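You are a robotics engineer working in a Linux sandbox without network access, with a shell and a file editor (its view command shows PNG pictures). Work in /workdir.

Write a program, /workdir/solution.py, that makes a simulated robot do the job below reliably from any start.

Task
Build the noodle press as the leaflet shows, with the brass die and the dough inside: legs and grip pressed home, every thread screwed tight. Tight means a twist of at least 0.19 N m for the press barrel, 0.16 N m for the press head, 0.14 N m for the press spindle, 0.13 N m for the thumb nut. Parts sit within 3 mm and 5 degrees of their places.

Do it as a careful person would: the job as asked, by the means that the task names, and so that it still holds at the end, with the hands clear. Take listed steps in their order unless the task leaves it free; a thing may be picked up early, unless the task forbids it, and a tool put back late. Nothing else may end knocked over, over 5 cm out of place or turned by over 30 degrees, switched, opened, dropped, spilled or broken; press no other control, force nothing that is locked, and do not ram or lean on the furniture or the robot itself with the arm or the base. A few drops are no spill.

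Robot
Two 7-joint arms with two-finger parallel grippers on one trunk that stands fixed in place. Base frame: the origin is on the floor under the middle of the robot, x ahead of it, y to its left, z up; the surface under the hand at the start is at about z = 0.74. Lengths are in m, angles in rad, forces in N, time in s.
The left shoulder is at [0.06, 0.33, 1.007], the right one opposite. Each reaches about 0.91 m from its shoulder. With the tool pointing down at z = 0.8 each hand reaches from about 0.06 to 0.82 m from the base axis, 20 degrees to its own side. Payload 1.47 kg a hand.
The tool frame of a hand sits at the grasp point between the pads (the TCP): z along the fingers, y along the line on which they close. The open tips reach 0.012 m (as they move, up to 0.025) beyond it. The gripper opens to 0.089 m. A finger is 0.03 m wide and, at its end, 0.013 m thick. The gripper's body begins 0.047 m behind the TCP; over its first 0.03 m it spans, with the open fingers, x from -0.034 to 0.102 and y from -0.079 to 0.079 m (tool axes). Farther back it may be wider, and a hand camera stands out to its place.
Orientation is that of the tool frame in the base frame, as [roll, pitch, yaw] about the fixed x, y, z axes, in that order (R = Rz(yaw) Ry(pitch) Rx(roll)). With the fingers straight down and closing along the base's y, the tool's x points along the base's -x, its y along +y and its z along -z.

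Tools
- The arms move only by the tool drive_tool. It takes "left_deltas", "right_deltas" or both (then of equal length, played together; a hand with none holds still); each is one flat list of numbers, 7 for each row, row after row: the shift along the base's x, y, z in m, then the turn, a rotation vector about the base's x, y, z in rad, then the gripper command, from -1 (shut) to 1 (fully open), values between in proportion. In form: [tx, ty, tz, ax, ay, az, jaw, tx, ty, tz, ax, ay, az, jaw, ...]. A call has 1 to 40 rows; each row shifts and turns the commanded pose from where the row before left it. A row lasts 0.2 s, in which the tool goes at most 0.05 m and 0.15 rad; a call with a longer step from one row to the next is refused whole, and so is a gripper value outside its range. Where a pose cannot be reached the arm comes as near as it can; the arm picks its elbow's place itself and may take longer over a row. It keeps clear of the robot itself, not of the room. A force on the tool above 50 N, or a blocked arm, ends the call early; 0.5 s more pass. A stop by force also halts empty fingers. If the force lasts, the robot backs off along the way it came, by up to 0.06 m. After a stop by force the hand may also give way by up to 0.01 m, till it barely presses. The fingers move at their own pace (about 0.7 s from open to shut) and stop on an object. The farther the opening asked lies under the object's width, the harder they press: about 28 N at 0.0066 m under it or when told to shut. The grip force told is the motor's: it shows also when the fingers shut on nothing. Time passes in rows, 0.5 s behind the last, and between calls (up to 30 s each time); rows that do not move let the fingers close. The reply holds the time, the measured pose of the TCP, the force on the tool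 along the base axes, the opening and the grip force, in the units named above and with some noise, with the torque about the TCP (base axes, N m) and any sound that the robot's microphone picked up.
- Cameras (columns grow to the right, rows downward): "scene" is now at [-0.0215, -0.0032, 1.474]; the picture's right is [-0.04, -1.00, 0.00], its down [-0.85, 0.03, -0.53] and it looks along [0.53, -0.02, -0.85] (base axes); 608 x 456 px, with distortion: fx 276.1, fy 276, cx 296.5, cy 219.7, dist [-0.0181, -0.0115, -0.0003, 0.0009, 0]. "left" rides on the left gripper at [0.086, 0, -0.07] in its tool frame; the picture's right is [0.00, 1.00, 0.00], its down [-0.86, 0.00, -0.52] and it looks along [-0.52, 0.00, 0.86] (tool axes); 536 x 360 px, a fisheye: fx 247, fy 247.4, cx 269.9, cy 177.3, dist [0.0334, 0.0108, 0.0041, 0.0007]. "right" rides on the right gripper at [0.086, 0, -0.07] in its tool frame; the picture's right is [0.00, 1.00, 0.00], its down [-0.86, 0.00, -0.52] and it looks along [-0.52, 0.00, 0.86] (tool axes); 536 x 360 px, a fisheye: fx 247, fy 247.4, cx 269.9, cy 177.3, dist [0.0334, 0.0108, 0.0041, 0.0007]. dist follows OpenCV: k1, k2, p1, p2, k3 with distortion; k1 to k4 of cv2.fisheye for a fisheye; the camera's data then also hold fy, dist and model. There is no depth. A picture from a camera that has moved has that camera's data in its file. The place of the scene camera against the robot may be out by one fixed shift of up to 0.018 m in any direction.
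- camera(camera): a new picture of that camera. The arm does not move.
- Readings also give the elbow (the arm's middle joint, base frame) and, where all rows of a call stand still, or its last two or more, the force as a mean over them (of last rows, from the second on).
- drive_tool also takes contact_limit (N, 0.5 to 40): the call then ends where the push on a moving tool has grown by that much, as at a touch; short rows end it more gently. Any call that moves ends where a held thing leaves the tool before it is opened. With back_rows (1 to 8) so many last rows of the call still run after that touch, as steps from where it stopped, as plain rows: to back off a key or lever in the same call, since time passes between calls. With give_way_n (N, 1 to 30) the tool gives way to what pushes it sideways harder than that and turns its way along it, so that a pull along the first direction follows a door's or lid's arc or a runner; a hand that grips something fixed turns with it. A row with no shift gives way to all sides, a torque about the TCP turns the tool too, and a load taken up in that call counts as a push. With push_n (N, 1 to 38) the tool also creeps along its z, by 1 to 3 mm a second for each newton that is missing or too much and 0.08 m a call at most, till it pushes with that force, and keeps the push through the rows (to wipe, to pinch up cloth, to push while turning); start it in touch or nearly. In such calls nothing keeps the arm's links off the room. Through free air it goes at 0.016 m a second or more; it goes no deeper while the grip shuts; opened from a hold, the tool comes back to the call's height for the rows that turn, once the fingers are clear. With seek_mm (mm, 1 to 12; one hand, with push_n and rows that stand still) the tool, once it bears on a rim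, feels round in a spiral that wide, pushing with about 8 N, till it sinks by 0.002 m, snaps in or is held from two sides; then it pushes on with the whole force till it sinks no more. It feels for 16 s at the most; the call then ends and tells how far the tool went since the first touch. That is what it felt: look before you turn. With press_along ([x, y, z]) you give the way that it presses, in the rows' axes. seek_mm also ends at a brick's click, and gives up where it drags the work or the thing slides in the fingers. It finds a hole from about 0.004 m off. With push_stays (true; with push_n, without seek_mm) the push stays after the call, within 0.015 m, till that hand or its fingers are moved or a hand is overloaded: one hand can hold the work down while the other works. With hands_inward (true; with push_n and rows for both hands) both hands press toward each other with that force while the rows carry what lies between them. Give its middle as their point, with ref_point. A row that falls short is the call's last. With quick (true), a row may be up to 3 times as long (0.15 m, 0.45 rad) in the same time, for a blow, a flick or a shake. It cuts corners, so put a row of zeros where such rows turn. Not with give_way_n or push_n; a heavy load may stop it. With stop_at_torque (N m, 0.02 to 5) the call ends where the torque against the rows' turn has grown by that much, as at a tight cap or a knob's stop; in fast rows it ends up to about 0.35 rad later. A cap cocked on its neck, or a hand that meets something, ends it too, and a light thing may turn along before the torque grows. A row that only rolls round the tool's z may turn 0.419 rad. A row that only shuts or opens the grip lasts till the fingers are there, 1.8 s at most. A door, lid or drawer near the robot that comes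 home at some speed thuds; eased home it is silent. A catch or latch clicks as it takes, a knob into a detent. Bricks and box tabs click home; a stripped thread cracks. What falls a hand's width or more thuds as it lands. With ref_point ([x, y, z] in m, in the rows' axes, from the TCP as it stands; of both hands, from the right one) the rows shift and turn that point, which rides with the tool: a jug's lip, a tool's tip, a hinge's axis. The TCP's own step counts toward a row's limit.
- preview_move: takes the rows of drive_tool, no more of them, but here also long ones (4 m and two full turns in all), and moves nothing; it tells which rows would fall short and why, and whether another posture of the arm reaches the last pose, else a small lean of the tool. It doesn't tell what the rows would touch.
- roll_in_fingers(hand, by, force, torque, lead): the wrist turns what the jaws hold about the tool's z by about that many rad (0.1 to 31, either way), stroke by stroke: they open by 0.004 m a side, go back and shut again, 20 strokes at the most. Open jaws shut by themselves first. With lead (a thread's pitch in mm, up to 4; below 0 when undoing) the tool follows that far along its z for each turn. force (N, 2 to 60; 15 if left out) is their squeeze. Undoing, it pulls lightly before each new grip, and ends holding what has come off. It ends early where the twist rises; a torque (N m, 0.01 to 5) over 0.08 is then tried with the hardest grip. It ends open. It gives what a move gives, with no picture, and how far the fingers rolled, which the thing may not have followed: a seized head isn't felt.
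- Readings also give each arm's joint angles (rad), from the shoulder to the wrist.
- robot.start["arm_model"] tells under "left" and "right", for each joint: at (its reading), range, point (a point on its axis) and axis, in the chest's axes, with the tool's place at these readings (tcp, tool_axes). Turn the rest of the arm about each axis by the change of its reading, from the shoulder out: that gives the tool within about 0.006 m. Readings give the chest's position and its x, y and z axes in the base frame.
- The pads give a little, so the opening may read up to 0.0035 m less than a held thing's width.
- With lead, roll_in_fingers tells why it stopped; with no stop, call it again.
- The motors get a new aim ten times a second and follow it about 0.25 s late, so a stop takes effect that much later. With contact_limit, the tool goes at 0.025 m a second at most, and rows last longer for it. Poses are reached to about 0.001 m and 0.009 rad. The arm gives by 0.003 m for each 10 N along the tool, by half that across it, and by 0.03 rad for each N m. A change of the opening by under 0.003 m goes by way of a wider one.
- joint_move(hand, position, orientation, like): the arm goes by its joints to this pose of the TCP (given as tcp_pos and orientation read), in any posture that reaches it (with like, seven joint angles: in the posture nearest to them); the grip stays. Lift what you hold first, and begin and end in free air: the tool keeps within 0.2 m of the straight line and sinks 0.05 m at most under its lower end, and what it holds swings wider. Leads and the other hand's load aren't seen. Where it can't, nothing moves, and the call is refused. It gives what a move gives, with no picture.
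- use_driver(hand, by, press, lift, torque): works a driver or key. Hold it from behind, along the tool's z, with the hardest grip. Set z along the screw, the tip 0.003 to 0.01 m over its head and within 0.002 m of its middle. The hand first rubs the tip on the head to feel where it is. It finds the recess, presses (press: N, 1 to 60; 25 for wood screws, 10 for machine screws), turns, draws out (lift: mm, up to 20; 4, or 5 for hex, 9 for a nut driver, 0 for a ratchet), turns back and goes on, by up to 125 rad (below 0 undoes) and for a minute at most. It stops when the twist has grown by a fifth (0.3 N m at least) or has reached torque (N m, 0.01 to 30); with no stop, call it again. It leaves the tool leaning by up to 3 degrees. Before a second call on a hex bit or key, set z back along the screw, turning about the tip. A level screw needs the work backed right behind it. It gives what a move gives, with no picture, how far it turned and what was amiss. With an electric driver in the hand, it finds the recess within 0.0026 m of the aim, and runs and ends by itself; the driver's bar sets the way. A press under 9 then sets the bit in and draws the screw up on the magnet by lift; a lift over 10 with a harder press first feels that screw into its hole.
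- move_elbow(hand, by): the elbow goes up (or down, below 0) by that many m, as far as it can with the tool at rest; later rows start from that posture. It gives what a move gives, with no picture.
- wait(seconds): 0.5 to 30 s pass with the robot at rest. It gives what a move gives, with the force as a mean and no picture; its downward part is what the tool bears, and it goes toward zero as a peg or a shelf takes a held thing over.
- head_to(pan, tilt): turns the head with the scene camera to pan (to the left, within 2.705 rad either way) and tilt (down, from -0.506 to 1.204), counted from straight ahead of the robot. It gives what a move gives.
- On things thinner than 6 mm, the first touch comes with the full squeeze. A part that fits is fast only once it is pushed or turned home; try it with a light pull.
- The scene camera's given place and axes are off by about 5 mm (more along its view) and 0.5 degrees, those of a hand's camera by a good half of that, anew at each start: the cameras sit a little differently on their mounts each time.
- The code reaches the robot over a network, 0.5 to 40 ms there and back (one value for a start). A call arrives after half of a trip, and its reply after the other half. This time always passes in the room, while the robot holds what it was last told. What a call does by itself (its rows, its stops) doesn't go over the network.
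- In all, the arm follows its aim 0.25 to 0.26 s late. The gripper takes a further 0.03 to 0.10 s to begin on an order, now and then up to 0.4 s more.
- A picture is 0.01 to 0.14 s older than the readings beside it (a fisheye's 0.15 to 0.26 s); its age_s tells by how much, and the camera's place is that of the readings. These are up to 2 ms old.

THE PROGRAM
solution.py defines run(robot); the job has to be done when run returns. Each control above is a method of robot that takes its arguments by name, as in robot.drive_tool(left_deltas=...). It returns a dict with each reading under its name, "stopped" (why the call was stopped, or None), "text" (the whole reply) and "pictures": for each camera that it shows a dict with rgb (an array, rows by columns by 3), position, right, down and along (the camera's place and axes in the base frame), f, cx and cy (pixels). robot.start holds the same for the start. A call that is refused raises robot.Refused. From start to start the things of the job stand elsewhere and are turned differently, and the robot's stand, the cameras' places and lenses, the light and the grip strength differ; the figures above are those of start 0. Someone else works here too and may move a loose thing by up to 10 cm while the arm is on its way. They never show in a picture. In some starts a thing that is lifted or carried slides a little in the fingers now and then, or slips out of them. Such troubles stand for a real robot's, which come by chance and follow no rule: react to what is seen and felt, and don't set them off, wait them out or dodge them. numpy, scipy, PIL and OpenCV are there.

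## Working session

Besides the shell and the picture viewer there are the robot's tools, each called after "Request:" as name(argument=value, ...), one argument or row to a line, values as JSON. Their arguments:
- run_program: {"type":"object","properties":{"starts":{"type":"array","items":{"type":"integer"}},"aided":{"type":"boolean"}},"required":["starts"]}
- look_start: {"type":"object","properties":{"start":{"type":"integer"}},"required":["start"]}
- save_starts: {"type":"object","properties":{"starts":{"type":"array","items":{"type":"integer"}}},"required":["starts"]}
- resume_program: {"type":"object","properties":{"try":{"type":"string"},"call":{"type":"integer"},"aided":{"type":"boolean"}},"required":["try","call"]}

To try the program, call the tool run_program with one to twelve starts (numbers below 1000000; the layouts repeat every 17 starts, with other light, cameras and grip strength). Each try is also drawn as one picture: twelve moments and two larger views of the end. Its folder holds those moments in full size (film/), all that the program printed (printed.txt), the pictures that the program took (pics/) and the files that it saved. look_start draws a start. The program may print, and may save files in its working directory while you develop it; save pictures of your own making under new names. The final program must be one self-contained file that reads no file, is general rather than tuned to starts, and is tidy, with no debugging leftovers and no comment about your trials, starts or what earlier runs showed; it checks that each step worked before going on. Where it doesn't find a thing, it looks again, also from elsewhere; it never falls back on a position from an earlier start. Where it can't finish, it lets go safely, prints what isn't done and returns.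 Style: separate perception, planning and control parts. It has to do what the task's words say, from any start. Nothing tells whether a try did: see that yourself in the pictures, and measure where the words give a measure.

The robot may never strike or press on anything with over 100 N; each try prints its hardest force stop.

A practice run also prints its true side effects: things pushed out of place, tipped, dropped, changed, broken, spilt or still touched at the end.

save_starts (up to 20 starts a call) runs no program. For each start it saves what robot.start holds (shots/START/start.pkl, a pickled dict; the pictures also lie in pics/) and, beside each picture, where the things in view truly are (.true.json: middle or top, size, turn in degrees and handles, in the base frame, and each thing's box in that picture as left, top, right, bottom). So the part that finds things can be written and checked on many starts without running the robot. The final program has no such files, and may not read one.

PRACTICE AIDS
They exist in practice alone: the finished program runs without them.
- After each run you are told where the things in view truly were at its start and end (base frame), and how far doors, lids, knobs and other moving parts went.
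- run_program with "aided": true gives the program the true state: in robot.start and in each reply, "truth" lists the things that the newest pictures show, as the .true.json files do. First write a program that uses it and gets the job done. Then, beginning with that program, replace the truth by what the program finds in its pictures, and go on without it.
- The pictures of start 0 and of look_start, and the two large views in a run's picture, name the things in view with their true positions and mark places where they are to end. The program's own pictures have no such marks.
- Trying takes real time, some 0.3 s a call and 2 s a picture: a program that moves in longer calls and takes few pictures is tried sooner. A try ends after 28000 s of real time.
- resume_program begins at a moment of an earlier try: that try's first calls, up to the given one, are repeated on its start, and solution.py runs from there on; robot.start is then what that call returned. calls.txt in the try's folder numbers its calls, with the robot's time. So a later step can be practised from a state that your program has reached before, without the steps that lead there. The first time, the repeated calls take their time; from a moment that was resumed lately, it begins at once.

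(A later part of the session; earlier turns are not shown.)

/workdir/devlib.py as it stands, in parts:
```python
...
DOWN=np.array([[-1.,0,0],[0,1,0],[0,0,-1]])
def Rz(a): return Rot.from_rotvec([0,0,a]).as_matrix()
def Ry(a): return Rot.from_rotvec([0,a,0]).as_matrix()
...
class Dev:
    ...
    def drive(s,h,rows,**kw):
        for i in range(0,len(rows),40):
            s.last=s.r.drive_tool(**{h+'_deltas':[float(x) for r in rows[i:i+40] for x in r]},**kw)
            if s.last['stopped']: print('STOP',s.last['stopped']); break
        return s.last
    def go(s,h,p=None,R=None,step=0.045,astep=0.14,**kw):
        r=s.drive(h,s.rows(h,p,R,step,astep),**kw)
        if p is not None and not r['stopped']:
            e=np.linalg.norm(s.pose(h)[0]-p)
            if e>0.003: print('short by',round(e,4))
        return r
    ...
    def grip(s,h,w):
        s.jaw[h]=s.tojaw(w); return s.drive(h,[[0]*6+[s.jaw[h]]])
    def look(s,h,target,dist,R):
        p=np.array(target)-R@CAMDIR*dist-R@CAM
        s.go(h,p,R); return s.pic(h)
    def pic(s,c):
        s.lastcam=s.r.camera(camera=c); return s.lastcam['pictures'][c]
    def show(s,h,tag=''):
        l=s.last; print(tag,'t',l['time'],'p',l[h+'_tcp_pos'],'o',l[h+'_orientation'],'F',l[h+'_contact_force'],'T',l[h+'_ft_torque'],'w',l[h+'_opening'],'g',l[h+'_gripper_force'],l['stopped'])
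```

Request:
run_program(
  starts=[0],
)

```text
start 0: the program ran to its end; ended at 17 s after 21 calls; force stops 0; side effects: none; picture: runs/004_start0/film.png
truly, at the start (base frame, m): press base middle [0.43, -0.03, 0.763], turned -90.0 degrees; noodle dish middle [0.312, 0.286, 0.763], turned -1.0 degrees; three-armed collar middle [0.463, 0.157, 0.758], turned 93.0 degrees; brass die middle [0.591, -0.306, 0.759], turned -39.0 degrees; rice dough middle [0.495, -0.4, 0.77], turned -112.0 degrees; piston middle [0.375, -0.45, 0.764], turned -5.0 degrees; crank middle [0.279, -0.14, 0.763], turned 146.0 degrees; press leg middle [0.58, 0.35, 0.81], turned -90.0 degrees; press leg middle [0.58, 0.28, 0.81], turned -90.0 degrees; press leg middle [0.58, 0.21, 0.81], turned -90.0 degrees; press barrel middle [0.344, -0.327, 0.787], turned -111.0 degrees; press head middle [0.589, -0.43, 0.767], turned -44.0 degrees; press spindle middle [0.302, 0.076, 0.796], turned 145.0 degrees; thumb nut middle [0.508, -0.228, 0.758], turned -71.0 degrees; wooden grip middle [0.269, -0.346, 0.757], turned 94.0 degrees; steel die middle [0.425, -0.185, 0.759], turned -90.0 degrees
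truly, at the end (base frame, m): press base middle [0.43, -0.03, 0.763], turned -90.0 degrees; noodle dish middle [0.312, 0.286, 0.763], turned -1.0 degrees; three-armed collar middle [0.463, 0.157, 0.758], turned 93.0 degrees; brass die middle [0.591, -0.306, 0.759], turned -39.0 degrees; rice dough middle [0.495, -0.4, 0.77], turned -112.0 degrees; piston middle [0.375, -0.45, 0.764], turned -5.0 degrees; crank middle [0.279, -0.14, 0.763], turned 146.0 degrees; press leg middle [0.58, 0.35, 0.81], turned -90.0 degrees; press leg middle [0.58, 0.28, 0.81], turned -90.0 degrees; press leg middle [0.58, 0.21, 0.81], turned -90.0 degrees; press barrel middle [0.344, -0.327, 0.787], turned -111.0 degrees; press head middle [0.589, -0.43, 0.767], turned -44.0 degrees; press spindle middle [0.302, 0.076, 0.796], turned 145.0 degrees; thumb nut middle [0.508, -0.228, 0.758], turned -71.0 degrees; wooden grip middle [0.269, -0.346, 0.757], turned 94.0 degrees; steel die middle [0.425, -0.185, 0.759], turned -90.0 degrees
 t 1.9 p [0.6913, -0.342, 1.0191] o [-3.14, 0.597, -3.14] F [-0.2, -0.2, -0.4] T [0.03, -0.01, -0.01] w 0.0888 g 0.0 None
 t 3.8 p [0.6931, -0.2205, 1.0196] o [3.14, 0.604, 3.14] F [0.9, 0.6, -0.5] T [-0.01, 0.03, -0.03] w 0.0888 g 0.0 None
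 t 5.2 p [0.6933, -0.0977, 1.0202] o [3.138, 0.601, -3.141] F [0.4, 0.3, 0.4] T [-0.06, -0.02, -0.03] w 0.0888 g 0.0 None
 t 6.9 p [0.6552, -0.3411, 0.9409] o [3.138, 0.602, -3.14] F [-0.3, 0.3, 0.1] T [-0.06, -0.01, -0.01] w 0.0888 g 0.0 None
 t 8.2 p [0.6592, -0.2183, 0.9387] o [-3.136, 0.592, 3.14] F [-0.4, 0.6, -0.1] T [-0.03, -0.04, -0.05] w 0.0888 g 0.1 None
 t 9.5 p [0.6557, -0.1017, 0.9383] o [-3.138, 0.607, -3.139] F [0.2, 0.1, -0.4] T [-0.03, 0.02, 0.03] w 0.0888 g 0.0 None
short by 0.0038
 t 11.3 p [0.6311, -0.3413, 0.8702] o [3.138, 0.595, 3.141] F [-0.8, 1.2, 0.5] T [-0.01, 0.0, 0.03] w 0.0888 g 0.0 None
 t 12.6 p [0.6267, -0.2177, 0.8689] o [-3.135, 0.604, -3.14] F [0.0, 0.7, -0.2] T [-0.03, -0.01, -0.03] w 0.0888 g 0.0 None
 t 13.8 p [0.6284, -0.1019, 0.8679] o [3.136, 0.597, 3.133] F [0.2, -0.2, -0.3] T [0.05, -0.01, 0.01] w 0.0888 g 0.0 None
taken dict_keys(['stopped', 'text', 'taken', 'pictures'])
short by 0.003
time: 17.1
left_tcp_pos: [0.4337, 0.1614, 1.0692]
left_orientation: [-3.141, 0.0, -3.141]
left_contact_force: [-0.3, 0.1, -0.2]
left_ft_torque: [0.04, 0.02, 0.03]
left_opening: 0.0887
left_gripper_force: 0.1
left_joint angles: [0.693, -0.243, -0.236, 1.993, -0.058, 1.384, -2.667]
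left_elbow: [0.0509, 0.3511, 1.3053]
right_tcp_pos: [0.555, -0.2174, 1.005]
right_orientation: [-3.14, 0.599, -3.14]
right_contact_force: [0.1, 0.3, 0.8]
right_ft_torque: [-0.01, -0.01, 0.0]
right_opening: 0.0888
right_gripper_force: 0.0
right_joint angles: [2.62, 0.314, -2.377, 2.414, 0.154, 0.379, -2.986]
right_elbow: [0.0292, -0.2692, 1.2953]
right joints allow a turn about the tool's z of: [6.283, -0.349]
chest position: [0.0001, 0.0001, 1.007]
chest axes: [[1.0, 0.0, 0.0], [0.0, 1.0, 0.0], [0.0, 0.0, 1.0]]
head pan, tilt: [-0.04, 1.009] dict_keys(['stopped', 'text', 'time', 'left_tcp_pos', 'left_orientation', 'left_contact_force', 'left_ft_torque', 'left_opening', 'left_gripper_force', 'left_joint angles', 'left_elbow', 'right_tcp_pos', 'right_orientation', 'right_contact_force', 'right_ft_torque', 'right_opening', 'right_gripper_force', 'right_joint angles', 'right_elbow', "right joints allow a turn about the tool's z of", 'chest position', 'chest axes', 'head pan, tilt', 'pictures']) dict_keys([])
```

```bash
cd /workdir; ls runs/004_start0/pics; python3 -c "
from geo import *
import glob
fs=sorted(glob.glob('runs/004_start0/pics/*right.png'))[1:]
ims=[cv2.imread(f)[::-1,::-1] for f in fs]
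cv2.imwrite('m1.png',np.vstack([np.hstack(ims[i*3:i*3+3][::-1]) for i in range(3)]))
cv2.imwrite('m2.png',cv2.resize(ims[9],None,fx=2.5,fy=2.5,interpolation=cv2.INTER_CUBIC))
"
```

```text
000_left.json
000_left.png
000_right.json
000_right.png
000_scene.json
000_scene.png
002_right.json
002_right.png
004_right.json
004_right.png
007_right.json
007_right.png
009_right.json
009_right.png
011_right.json
011_right.png
013_right.json
013_right.png
016_right.json
016_right.png
018_right.json
018_right.png
020_right.json
020_right.png
022_right.json
022_right.png
```

View /workdir/m1.png

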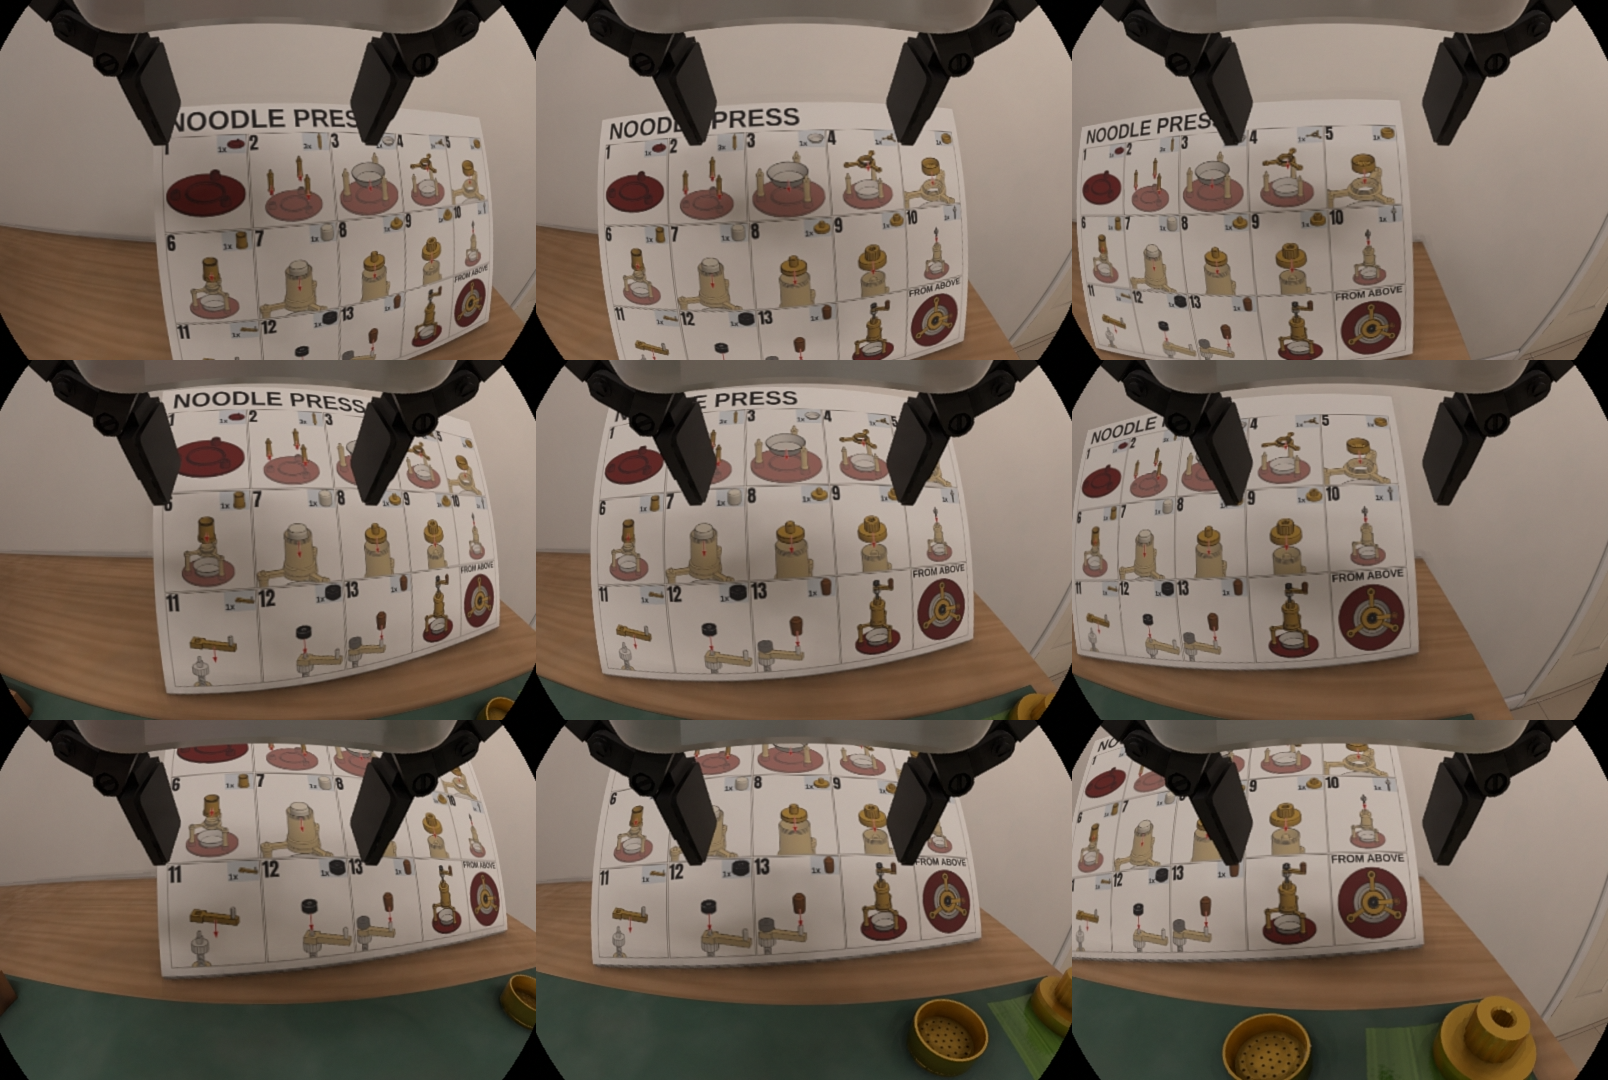

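View /workdir/m2.png

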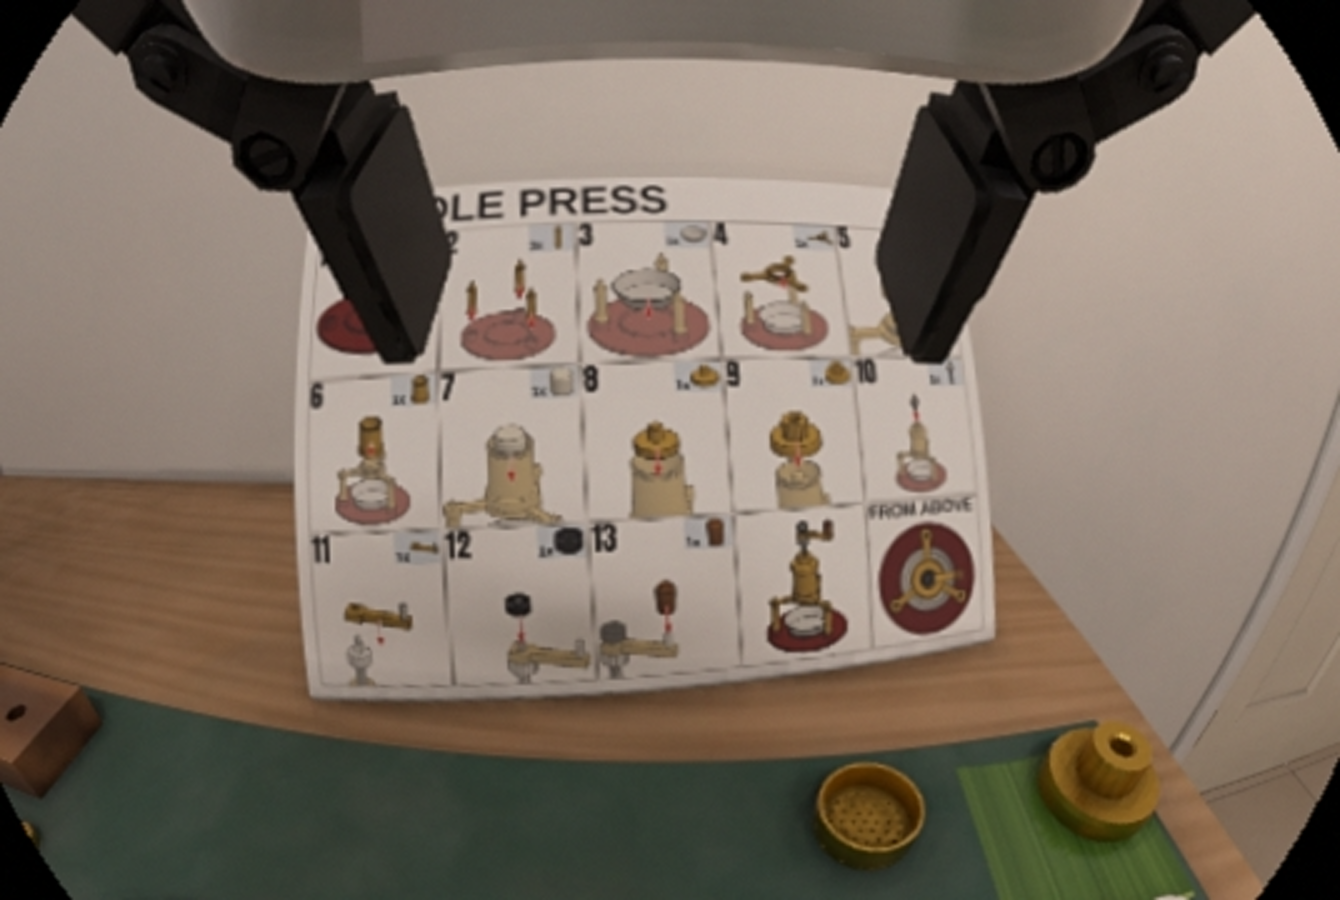

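```bash
cd /workdir; cat > solution.py <<'E'
import sys,os
sys.path.insert(0,'/workdir')
from devlib import *
def run(robot):
    d=Dev(robot)
    R=Rz(0.12)@Ry(-0.6)@DOWN
    c=np.array([0.786,-0.21,0.873]); ex=Rz(0.12)@np.array([0,-1,0]); up=Rz(0.12)@np.array([0.3,0,0.95])
    for v in (0.07,-0.0,-0.075):
        for u in (-0.12,-0.06,0,0.06,0.12):
            d.look('right',c+u*ex+v*up+[0,0,0.01],0.15,R); d.show('right')
    d.go('right',[0.55,-0.25,0.95],DOWN)
    T=dict(die=[0.591,-0.306,0.759],head=[0.589,-0.43,0.767],dough=[0.495,-0.4,0.77],piston=[0.375,-0.45,0.764],barrel=[0.344,-0.327,0.787],grip=[0.269,-0.346,0.757],crank=[0.279,-0.14,0.763],steel=[0.425,-0.185,0.759],nut=[0.508,-0.228,0.758],base=[0.43,-0.03,0.763])
    for n,p in T.items():
        z=0.865 if n in('piston','barrel','grip') else 0.82
        d.go('right',[p[0]+0.01,p[1],0.9],DOWN)
        d.go('right',[p[0]+0.01,p[1],z],DOWN); d.drive('right',[[0]*6+[1]]); d.pic('right'); d.show('right',n)
        d.go('right',[p[0]+0.01,p[1],0.9],DOWN)
    d.go('right',[0.45,-0.3,1.0],DOWN)
    T=dict(collar=[0.463,0.157,0.758],leg=[0.58,0.28,0.81],dish=[0.312,0.286,0.763],spindle=[0.302,0.076,0.796])
    for n,p in T.items():
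        z=0.88 if n in('leg','spindle') else 0.83
        d.go('left',[p[0]+0.01,p[1],0.92],DOWN)
        d.go('left',[p[0]+0.01,p[1],z],DOWN); d.drive('left',[[0]*6+[1]]); d.pic('left'); d.show('left',n)
        d.go('left',[p[0]+0.01,p[1],0.92],DOWN)
    d.go('left',[0.5,0.28,0.92],DOWN)
    d.look('left',[0.58,0.28,0.81],0.15,Ry(-0.6)@DOWN)
E
```

```text
(no output)
```

Request:
run_program(
  starts=[0],
)

```text
start 0: the program ran to its end; ended at 92 s after 105 calls; force stops 0; side effects: none; picture: runs/005_start0/film.png
truly, at the start (base frame, m): press base middle [0.43, -0.03, 0.763], turned -90.0 degrees; noodle dish middle [0.312, 0.286, 0.763], turned -1.0 degrees; three-armed collar middle [0.463, 0.157, 0.758], turned 93.0 degrees; brass die middle [0.591, -0.306, 0.759], turned -39.0 degrees; rice dough middle [0.495, -0.4, 0.77], turned -112.0 degrees; piston middle [0.375, -0.45, 0.764], turned -5.0 degrees; crank middle [0.279, -0.14, 0.763], turned 146.0 degrees; press leg middle [0.58, 0.35, 0.81], turned -90.0 degrees; press leg middle [0.58, 0.28, 0.81], turned -90.0 degrees; press leg middle [0.58, 0.21, 0.81], turned -90.0 degrees; press barrel middle [0.344, -0.327, 0.787], turned -111.0 degrees; press head middle [0.589, -0.43, 0.767], turned -44.0 degrees; press spindle middle [0.302, 0.076, 0.796], turned 145.0 degrees; thumb nut middle [0.508, -0.228, 0.758], turned -71.0 degrees; wooden grip middle [0.269, -0.346, 0.757], turned 94.0 degrees; steel die middle [0.425, -0.185, 0.759], turned -90.0 degrees
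truly, at the end (base frame, m): press base middle [0.43, -0.03, 0.763], turned -90.0 degrees; noodle dish middle [0.312, 0.286, 0.763], turned -1.0 degrees; three-armed collar middle [0.463, 0.157, 0.758], turned 93.0 degrees; brass die middle [0.591, -0.306, 0.759], turned -39.0 degrees; rice dough middle [0.495, -0.4, 0.77], turned -112.0 degrees; piston middle [0.375, -0.45, 0.764], turned -5.0 degrees; crank middle [0.279, -0.14, 0.763], turned 146.0 degrees; press leg middle [0.58, 0.35, 0.81], turned -90.0 degrees; press leg middle [0.58, 0.28, 0.81], turned -90.0 degrees; press leg middle [0.58, 0.21, 0.81], turned -90.0 degrees; press barrel middle [0.344, -0.327, 0.787], turned -111.0 degrees; press head middle [0.589, -0.43, 0.767], turned -44.0 degrees; press spindle middle [0.302, 0.076, 0.796], turned 145.0 degrees; thumb nut middle [0.508, -0.228, 0.758], turned -71.0 degrees; wooden grip middle [0.269, -0.346, 0.757], turned 94.0 degrees; wooden block middle [0.58, 0.245, 0.765], turned -90.0 degrees
3.137, 0.604, -3.023] F [-1.4, -0.9, 0.6] T [0.08, 0.0, 0.09] w 0.0888 g 0.1 None
 t 18.2 p [0.7313, -0.1564, 0.8648] o [3.134, 0.602, -3.025] F [0.2, 0.4, -0.1] T [0.0, -0.01, 0.02] w 0.0888 g 0.1 None
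 t 19.3 p [0.7374, -0.2149, 0.8644] o [-3.14, 0.591, -3.018] F [0.3, 0.4, 0.0] T [-0.02, -0.01, 0.0] w 0.0888 g 0.0 None
 t 21.0 p [0.7434, -0.2762, 0.8662] o [3.14, 0.6, -3.024] F [-0.1, -0.4, 0.1] T [-0.03, -0.03, 0.0] w 0.0888 g 0.1 None
 t 22.1 p [0.7527, -0.3375, 0.8648] o [3.14, 0.6, -3.024] F [0.2, -0.3, -0.1] T [0.02, 0.01, 0.05] w 0.0888 g 0.1 None
short by 0.0032
die t 27.4 p [0.6009, -0.3027, 0.8201] o [3.141, 0.0, 3.14] F [-0.6, 0.6, -0.6] T [0.0, -0.02, -0.02] w 0.0888 g 0.0 None
short by 0.0033
head t 32.7 p [0.5984, -0.4325, 0.8179] o [-3.141, 0.0, 3.14] F [-0.3, -0.5, -0.5] T [0.0, -0.02, 0.0] w 0.0888 g 0.0 None
dough t 36.8 p [0.5041, -0.3998, 0.819] o [3.138, 0.0, 3.138] F [0.1, 0.2, 0.7] T [-0.01, -0.01, 0.03] w 0.0888 g 0.0 None
piston t 40.5 p [0.3837, -0.4506, 0.866] o [3.14, -0.003, -3.142] F [0.3, 0.4, -0.4] T [0.0, -0.03, 0.04] w 0.0888 g 0.0 None
barrel t 44.0 p [0.3538, -0.3274, 0.8649] o [3.14, -0.004, 3.14] F [-0.6, 0.1, -0.2] T [0.01, 0.0, -0.01] w 0.0888 g 0.2 None
grip t 47.3 p [0.2774, -0.3456, 0.8654] o [3.14, -0.004, -3.138] F [0.1, -0.3, -0.3] T [-0.02, -0.02, 0.02] w 0.0888 g 0.1 None
crank t 52.0 p [0.2904, -0.1374, 0.8198] o [3.14, 0.005, -3.141] F [-0.6, 0.5, -0.1] T [0.01, -0.03, -0.03] w 0.0888 g 0.1 None
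short by 0.0042
short by 0.004
steel t 56.1 p [0.4309, -0.185, 0.8204] o [-3.138, -0.002, -3.14] F [-0.5, 0.2, 0.2] T [0.01, 0.01, -0.03] w 0.0888 g 0.0 None
short by 0.003
nut t 60.0 p [0.517, -0.2288, 0.822] o [3.142, 0.0, -3.141] F [-0.2, 0.1, -0.4] T [0.04, 0.02, 0.0] w 0.0888 g 0.1 None
short by 0.0035
short by 0.006
base t 64.2 p [0.4402, -0.0298, 0.8184] o [-3.141, 0.0, -3.141] F [-0.9, -0.3, -1.1] T [-0.05, -0.02, -0.02] w 0.0888 g 0.0 None
short by 0.004
collar t 70.2 p [0.4737, 0.1556, 0.83] o [-3.141, 0.0, -3.141] F [-0.8, 0.1, -0.7] T [0.0, -0.02, 0.0] w 0.0887 g 0.1 None
short by 0.0032
leg t 75.8 p [0.5902, 0.2801, 0.88] o [-3.141, 0.0, -3.141] F [-0.5, -0.3, 0.0] T [-0.02, 0.01, 0.01] w 0.0887 g 0.1 None
dish t 80.0 p [0.3225, 0.287, 0.8309] o [3.138, -0.003, 3.138] F [-0.1, -0.1, -0.1] T [0.01, -0.03, 0.0] w 0.0887 g 0.1 None
short by 0.0035
short by 0.0066
spindle t 85.5 p [0.3131, 0.0764, 0.8811] o [-3.14, 0.002, 3.14] F [-0.3, -0.7, 0.0] T [-0.01, 0.03, 0.01] w 0.0887 g 0.1 None
short by 0.0046
```

```bash
cd /workdir; python3 -c "
from geo import *
import glob
fs=sorted(glob.glob('runs/005_start0/pics/*.png'))[3:]
print(len(fs))
ims=[cv2.imread(f)[::-1,::-1] for f in fs]
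def cr(im): return cv2.resize(np.clip(im[60:290,150:390]*1.3,0,255).astype(np.uint8),None,fx=1.6,fy=1.6,interpolation=cv2.INTER_CUBIC)
cv2.imwrite('m1.png',np.vstack([np.hstack([cr(x) for x in ims[i*5:i*5+5]]) for i in range(3)]))
def cr(im): return cv2.resize(np.clip(im[120:300,176:356]*1.4,0,255).astype(np.uint8),None,fx=2.2,fy=2.2,interpolation=cv2.INTER_CUBIC)
cv2.imwrite('m2.png',np.vstack([np.hstack([cr(x) for x in ims[15+i*5:15+i*5+5]]) for i in range(3)]))
"
```

```text
30
```

View /workdir/m1.png

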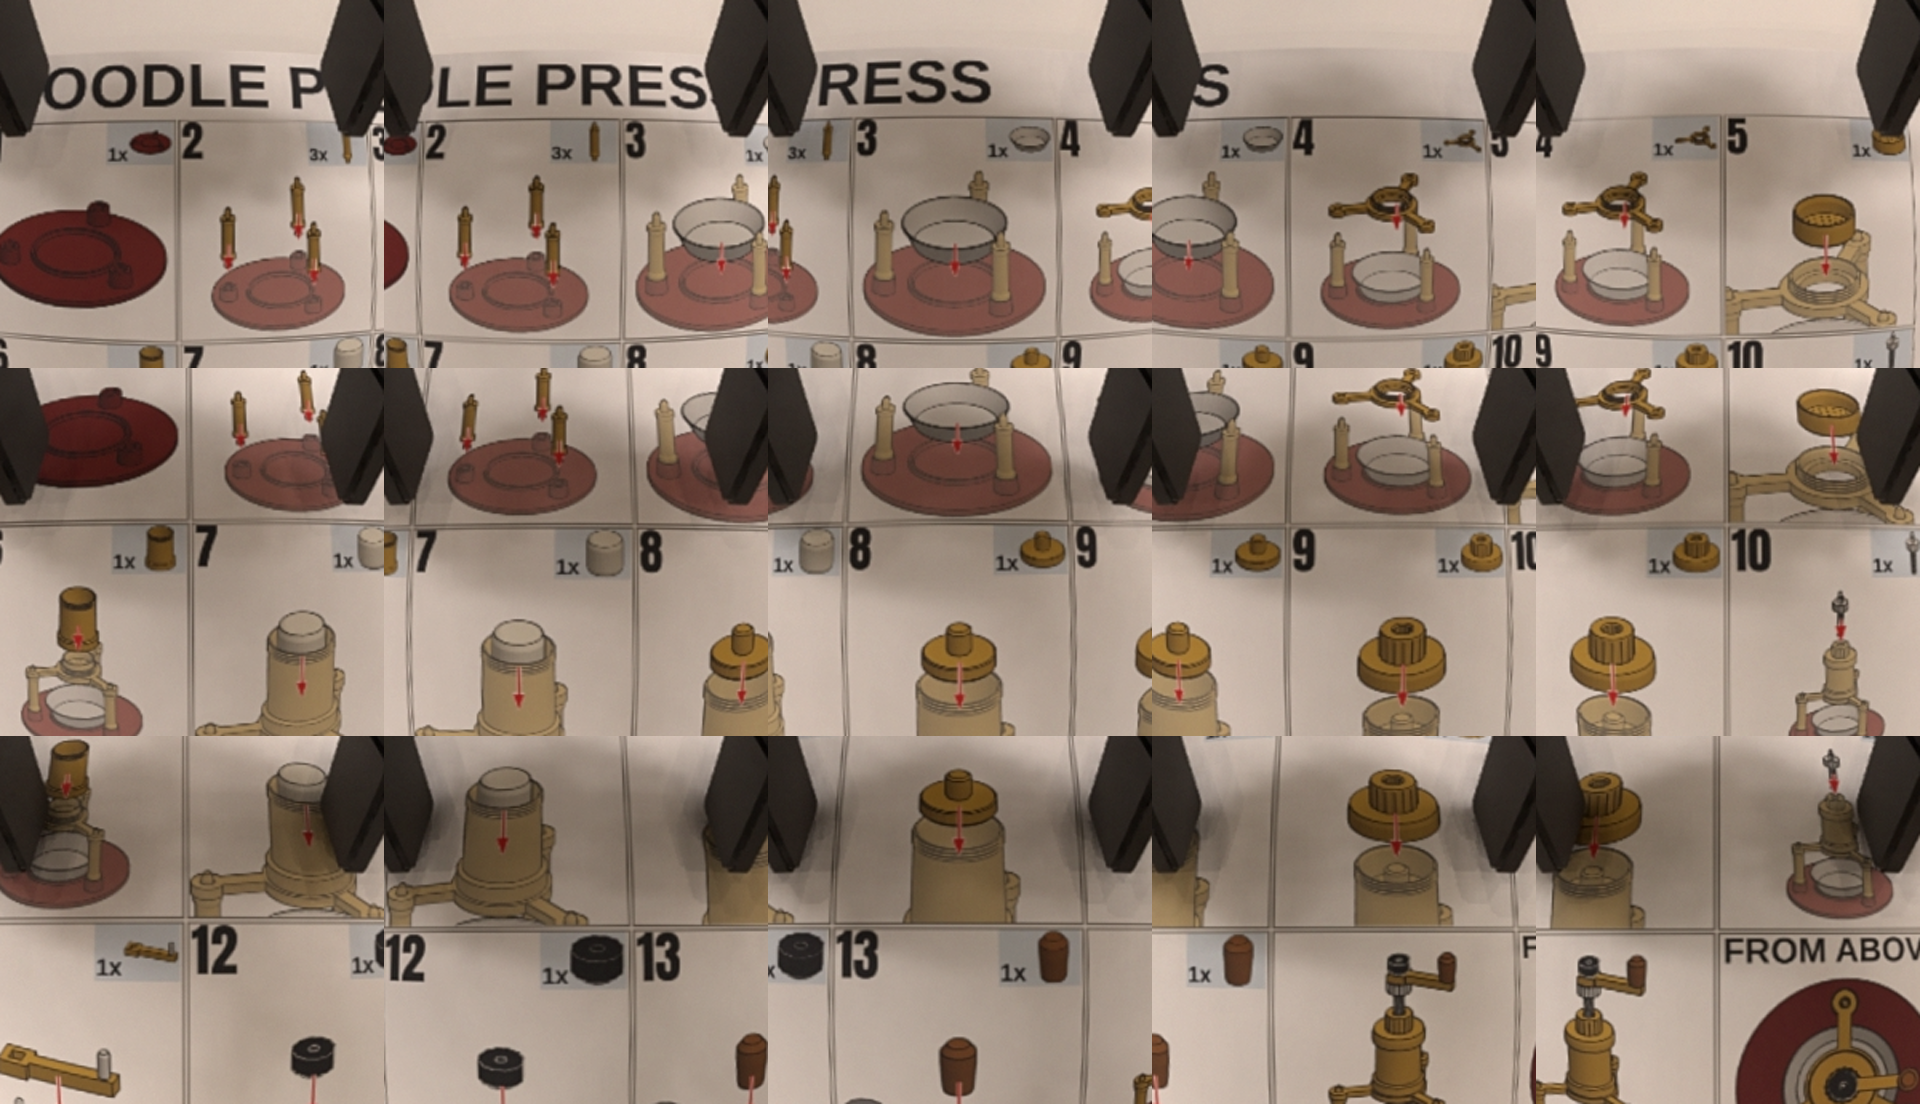

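View /workdir/m2.png

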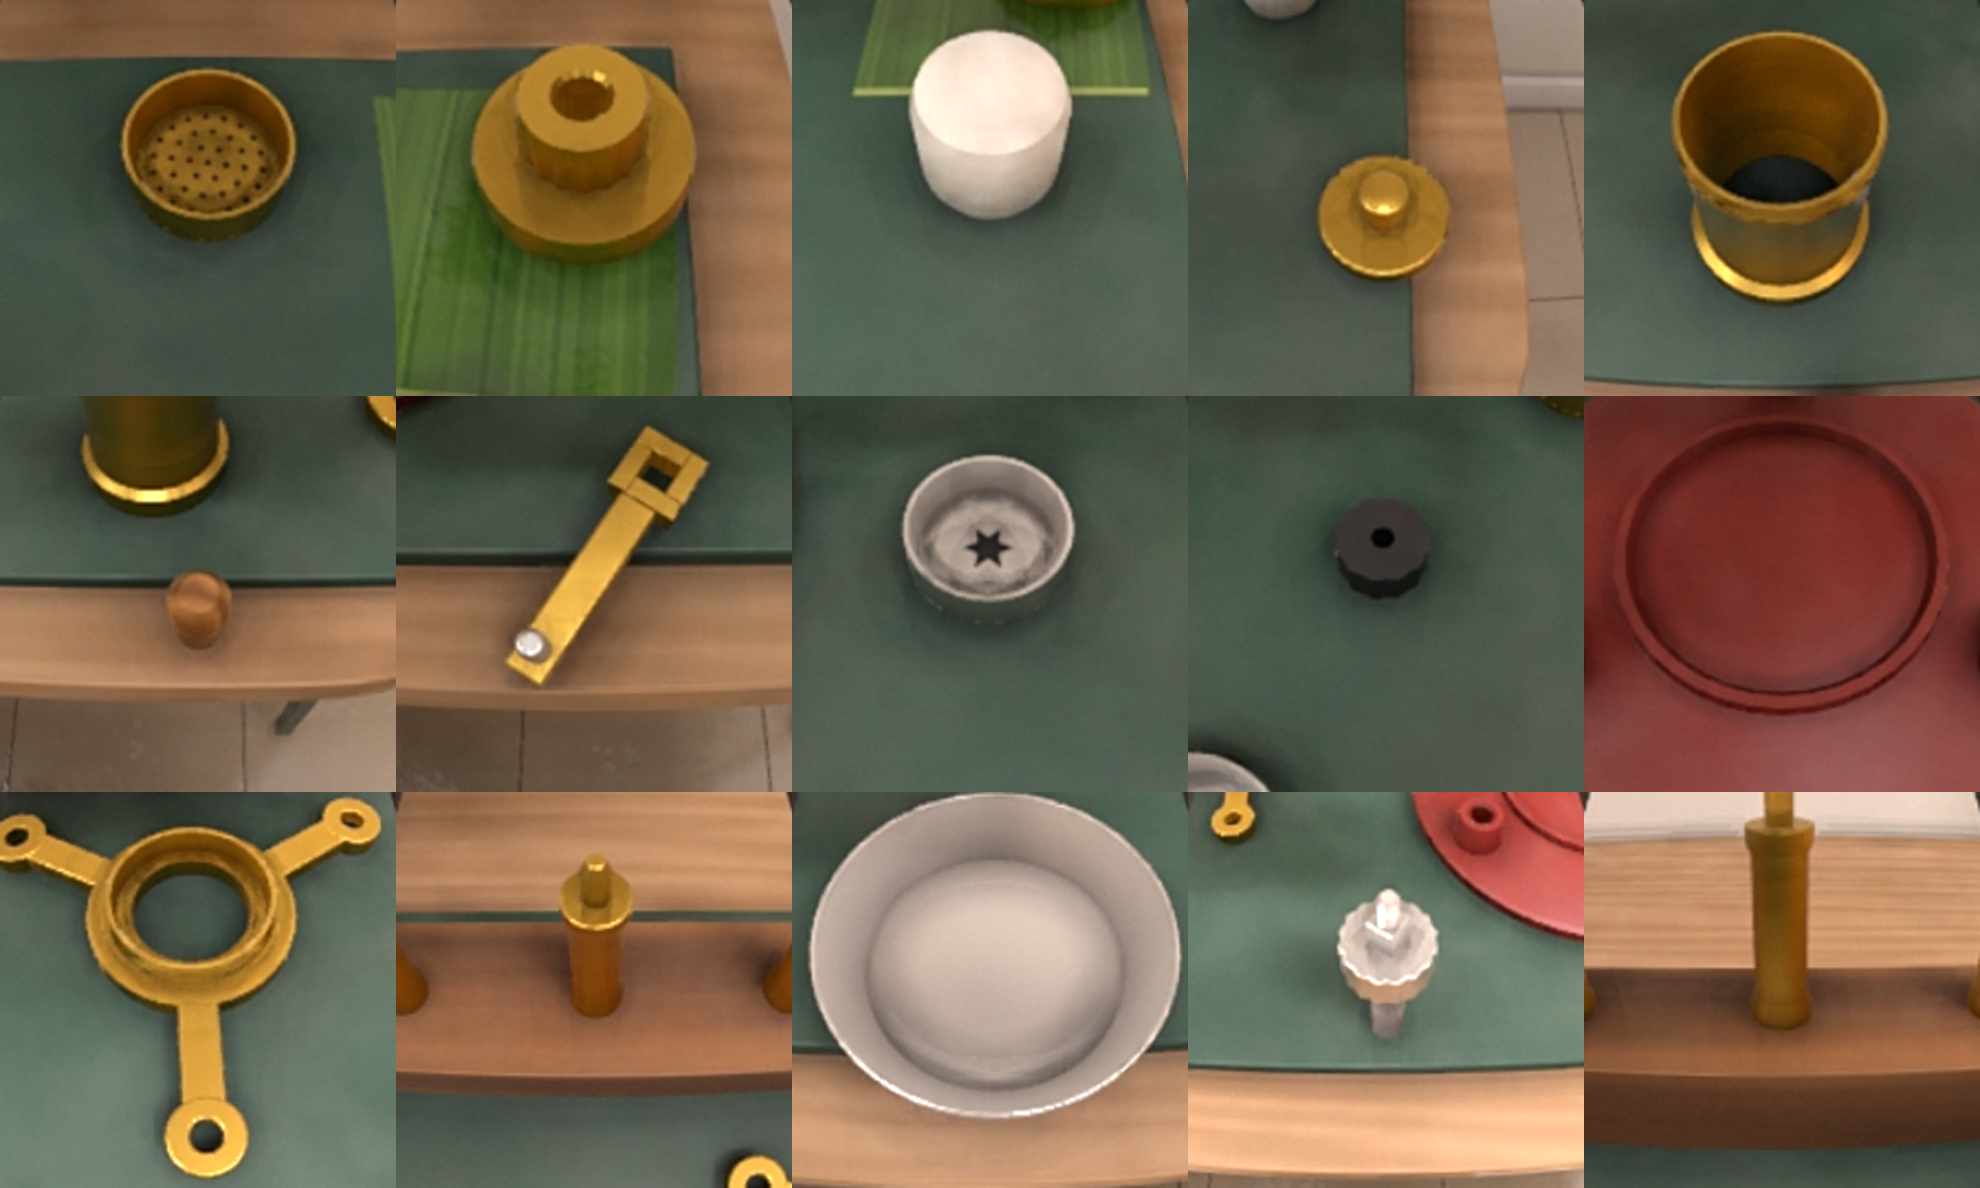

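```bash
cd /workdir; python3 -c "
from geo import *
import glob
fs=sorted(glob.glob('runs/005_start0/pics/*.png'))[3:]
ims=[cv2.imread(f)[::-1,::-1] for f in fs]
def cr(im): return cv2.resize(np.clip(im[165:350,165:375]*1.3,0,255).astype(np.uint8),None,fx=3,fy=3,interpolation=cv2.INTER_CUBIC)
cv2.imwrite('m1.png',np.hstack([cr(ims[i]) for i in (10,12,14)]))
"
cat > solution.py <<'E'
import sys,os
sys.path.insert(0,'/workdir')
from devlib import *
def run(robot):
    d=Dev(robot)
    print(robot.start['truth'])
    # how do the first rows of a call begin
    for i in range(4):
        d.drive('right',[[0,0.045*(-1)**i,0,0,0,0,1]]*3); d.show('right')
    d.drive('right',[[0,0,0,0,0,0,1]]*3); d.show('right')
    d.drive('right',[[0,0.045,0,0,0,0,1]]*3); d.show('right')
    for i in range(4):
        d.drive('right',[[0,0,0,0,0,0,1]]); d.show('right')
    print(d.last.keys(), d.last.get('truth'))
    d.pic('right'); print(d.lastcam.get('truth'))
    for w in (0.07,0.05,0.03,0.02,0.01,0.0):
        d.grip('right',w); d.show('right',w); d.pic('right')
    d.last=robot.wait(seconds=1); d.show('right')
    print(robot.preview_move(right_deltas=[0,0,0,0,0,3,1]))
    print(robot.preview_move(right_deltas=[0,0,0,0,0,-3,1]))
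    print(robot.preview_move(right_deltas=[0.5,0,0,0,0,0,1]))
E
```

```text
(no output)
```

Request:
run_program(
  starts=[0],
  aided=true,
)

```text
start 0: the program ran to its end; ended at 20 s after 27 calls; force stops 0; side effects: none; picture: runs/006_start0/film.png
truly, at the start (base frame, m): press base middle [0.43, -0.03, 0.763], turned -90.0 degrees; noodle dish middle [0.312, 0.286, 0.763], turned -1.0 degrees; three-armed collar middle [0.463, 0.157, 0.758], turned 93.0 degrees; brass die middle [0.591, -0.306, 0.759], turned -39.0 degrees; rice dough middle [0.495, -0.4, 0.77], turned -112.0 degrees; piston middle [0.375, -0.45, 0.764], turned -5.0 degrees; crank middle [0.279, -0.14, 0.763], turned 146.0 degrees; press leg middle [0.58, 0.35, 0.81], turned -90.0 degrees; press leg middle [0.58, 0.28, 0.81], turned -90.0 degrees; press leg middle [0.58, 0.21, 0.81], turned -90.0 degrees; press barrel middle [0.344, -0.327, 0.787], turned -111.0 degrees; press head middle [0.589, -0.43, 0.767], turned -44.0 degrees; press spindle middle [0.302, 0.076, 0.796], turned 145.0 degrees; thumb nut middle [0.508, -0.228, 0.758], turned -71.0 degrees; wooden grip middle [0.269, -0.346, 0.757], turned 94.0 degrees; steel die middle [0.425, -0.185, 0.759], turned -90.0 degrees
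truly, at the end (base frame, m): press base middle [0.43, -0.03, 0.763], turned -90.0 degrees; noodle dish middle [0.312, 0.286, 0.763], turned -1.0 degrees; three-armed collar middle [0.463, 0.157, 0.758], turned 93.0 degrees; brass die middle [0.591, -0.306, 0.759], turned -39.0 degrees; rice dough middle [0.495, -0.4, 0.77], turned -112.0 degrees; piston middle [0.375, -0.45, 0.764], turned -5.0 degrees; crank middle [0.279, -0.14, 0.763], turned 146.0 degrees; press leg middle [0.58, 0.35, 0.81], turned -90.0 degrees; press leg middle [0.58, 0.28, 0.81], turned -90.0 degrees; press leg middle [0.58, 0.21, 0.81], turned -90.0 degrees; press barrel middle [0.344, -0.327, 0.787], turned -111.0 degrees; press head middle [0.589, -0.43, 0.767], turned -44.0 degrees; press spindle middle [0.302, 0.076, 0.796], turned 145.0 degrees; thumb nut middle [0.508, -0.228, 0.758], turned -71.0 degrees; wooden grip middle [0.269, -0.346, 0.757], turned 94.0 degrees; steel die middle [0.425, -0.185, 0.759], turned -90.0 degrees
 rad; no clear posture reaches the last pose from here)', 'right hand would fall short': 'row 1 (row 1: the arm is stretched; short by 0.278 m and 0.0 rad; no clear posture reaches the last pose from here)', 'truth': [{'name': 'press base', 'centre': [0.43, -0.03, 0.763], 'size': [0.184, 0.184, 0.026], 'yaw': -90.0, 'tilt': 0, 'foot_top_z': [0.75, 0.776]}, {'name': 'noodle dish', 'centre': [0.312, 0.286, 0.763], 'size': [0.106, 0.103, 0.026], 'yaw': -1.0, 'tilt': 0, 'foot_top_z': [0.75, 0.776]}, {'name': 'three-armed collar', 'centre': [0.463, 0.157, 0.758], 'size': [0.147, 0.13, 0.017], 'yaw': 93.0, 'tilt': 0, 'foot_top_z': [0.75, 0.767]}, {'name': 'brass die', 'centre': [0.591, -0.306, 0.759], 'size': [0.047, 0.047, 0.018], 'yaw': -39.0, 'tilt': 0, 'foot_top_z':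 [0.75, 0.768]}, {'name': 'rice dough', 'centre': [0.495, -0.4, 0.77], 'size': [0.039, 0.039, 0.04], 'yaw': -112.0, 'tilt': 0, 'foot_top_z': [0.75, 0.79]}, {'name': 'piston', 'centre': [0.375, -0.45, 0.764], 'size': [0.047, 0.047, 0.028], 'yaw': -5.0, 'tilt': 0, 'foot_top_z': [0.75, 0.778]}, {'name': 'crank', 'centre': [0.279, -0.14, 0.763], 'size': [0.081, 0.022, 0.029], 'yaw': 146.0, 'tilt': 15, 'foot_top_z': [0.739, 0.787]}, {'name': 'press leg', 'centre': [0.58, 0.35, 0.81], 'size': [0.018, 0.018, 0.089], 'yaw': -90.0, 'tilt': 0, 'foot_top_z': [0.766, 0.855]}, {'name': 'press leg', 'centre': [0.58, 0.28, 0.81], 'size': [0.018, 0.018, 0.089], 'yaw': -90.0, 'tilt': 0, 'foot_top_z': [0.766, 0.855]}, {'name': 'press leg', 'centre': [0.58, 0.21, 0.81], 'size': [0.018, 0.018, 0.089], 'yaw': -90.0, 'tilt': 0, 'foot_top_z': [0.766, 0.855]}, {'name': 'press barrel', 'centre': [0.344, -0.327, 0.787], 'size': [0.062, 0.062, 0.075], 'yaw': -111.0, 'tilt': 0, 'foot_top_z': [0.75, 0.825]}, {'name': 'press head', 'centre': [0.589, -0.43, 0.767], 'size': [0.062, 0.062, 0.035], 'yaw': -44.0, 'tilt': 0, 'foot_top_z': [0.75, 0.785]}, {'name': 'press spindle', 'centre': [0.302, 0.076, 0.796], 'size': [0.028, 0.028, 0.093], 'yaw': 145.0, 'tilt': 0, 'foot_top_z': [0.75, 0.843]}, {'name': 'thumb nut', 'centre': [0.508, -0.228, 0.758], 'size': [0.026, 0.026, 0.016], 'yaw': -71.0, 'tilt': 0, 'foot_top_z': [0.75, 0.766]}, {'name': 'wooden grip', 'centre': [0.269, -0.346, 0.757], 'size': [0.022, 0.022, 0.033], 'yaw': 94.0, 'tilt': 0, 'foot_top_z': [0.74, 0.773]}, {'name': 'steel die', 'centre': [0.425, -0.185, 0.759], 'size': [0.047, 0.047, 0.018], 'yaw': -90.0, 'tilt': 0, 'foot_top_z': [0.75, 0.768]}], 'pictures': {}}
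```

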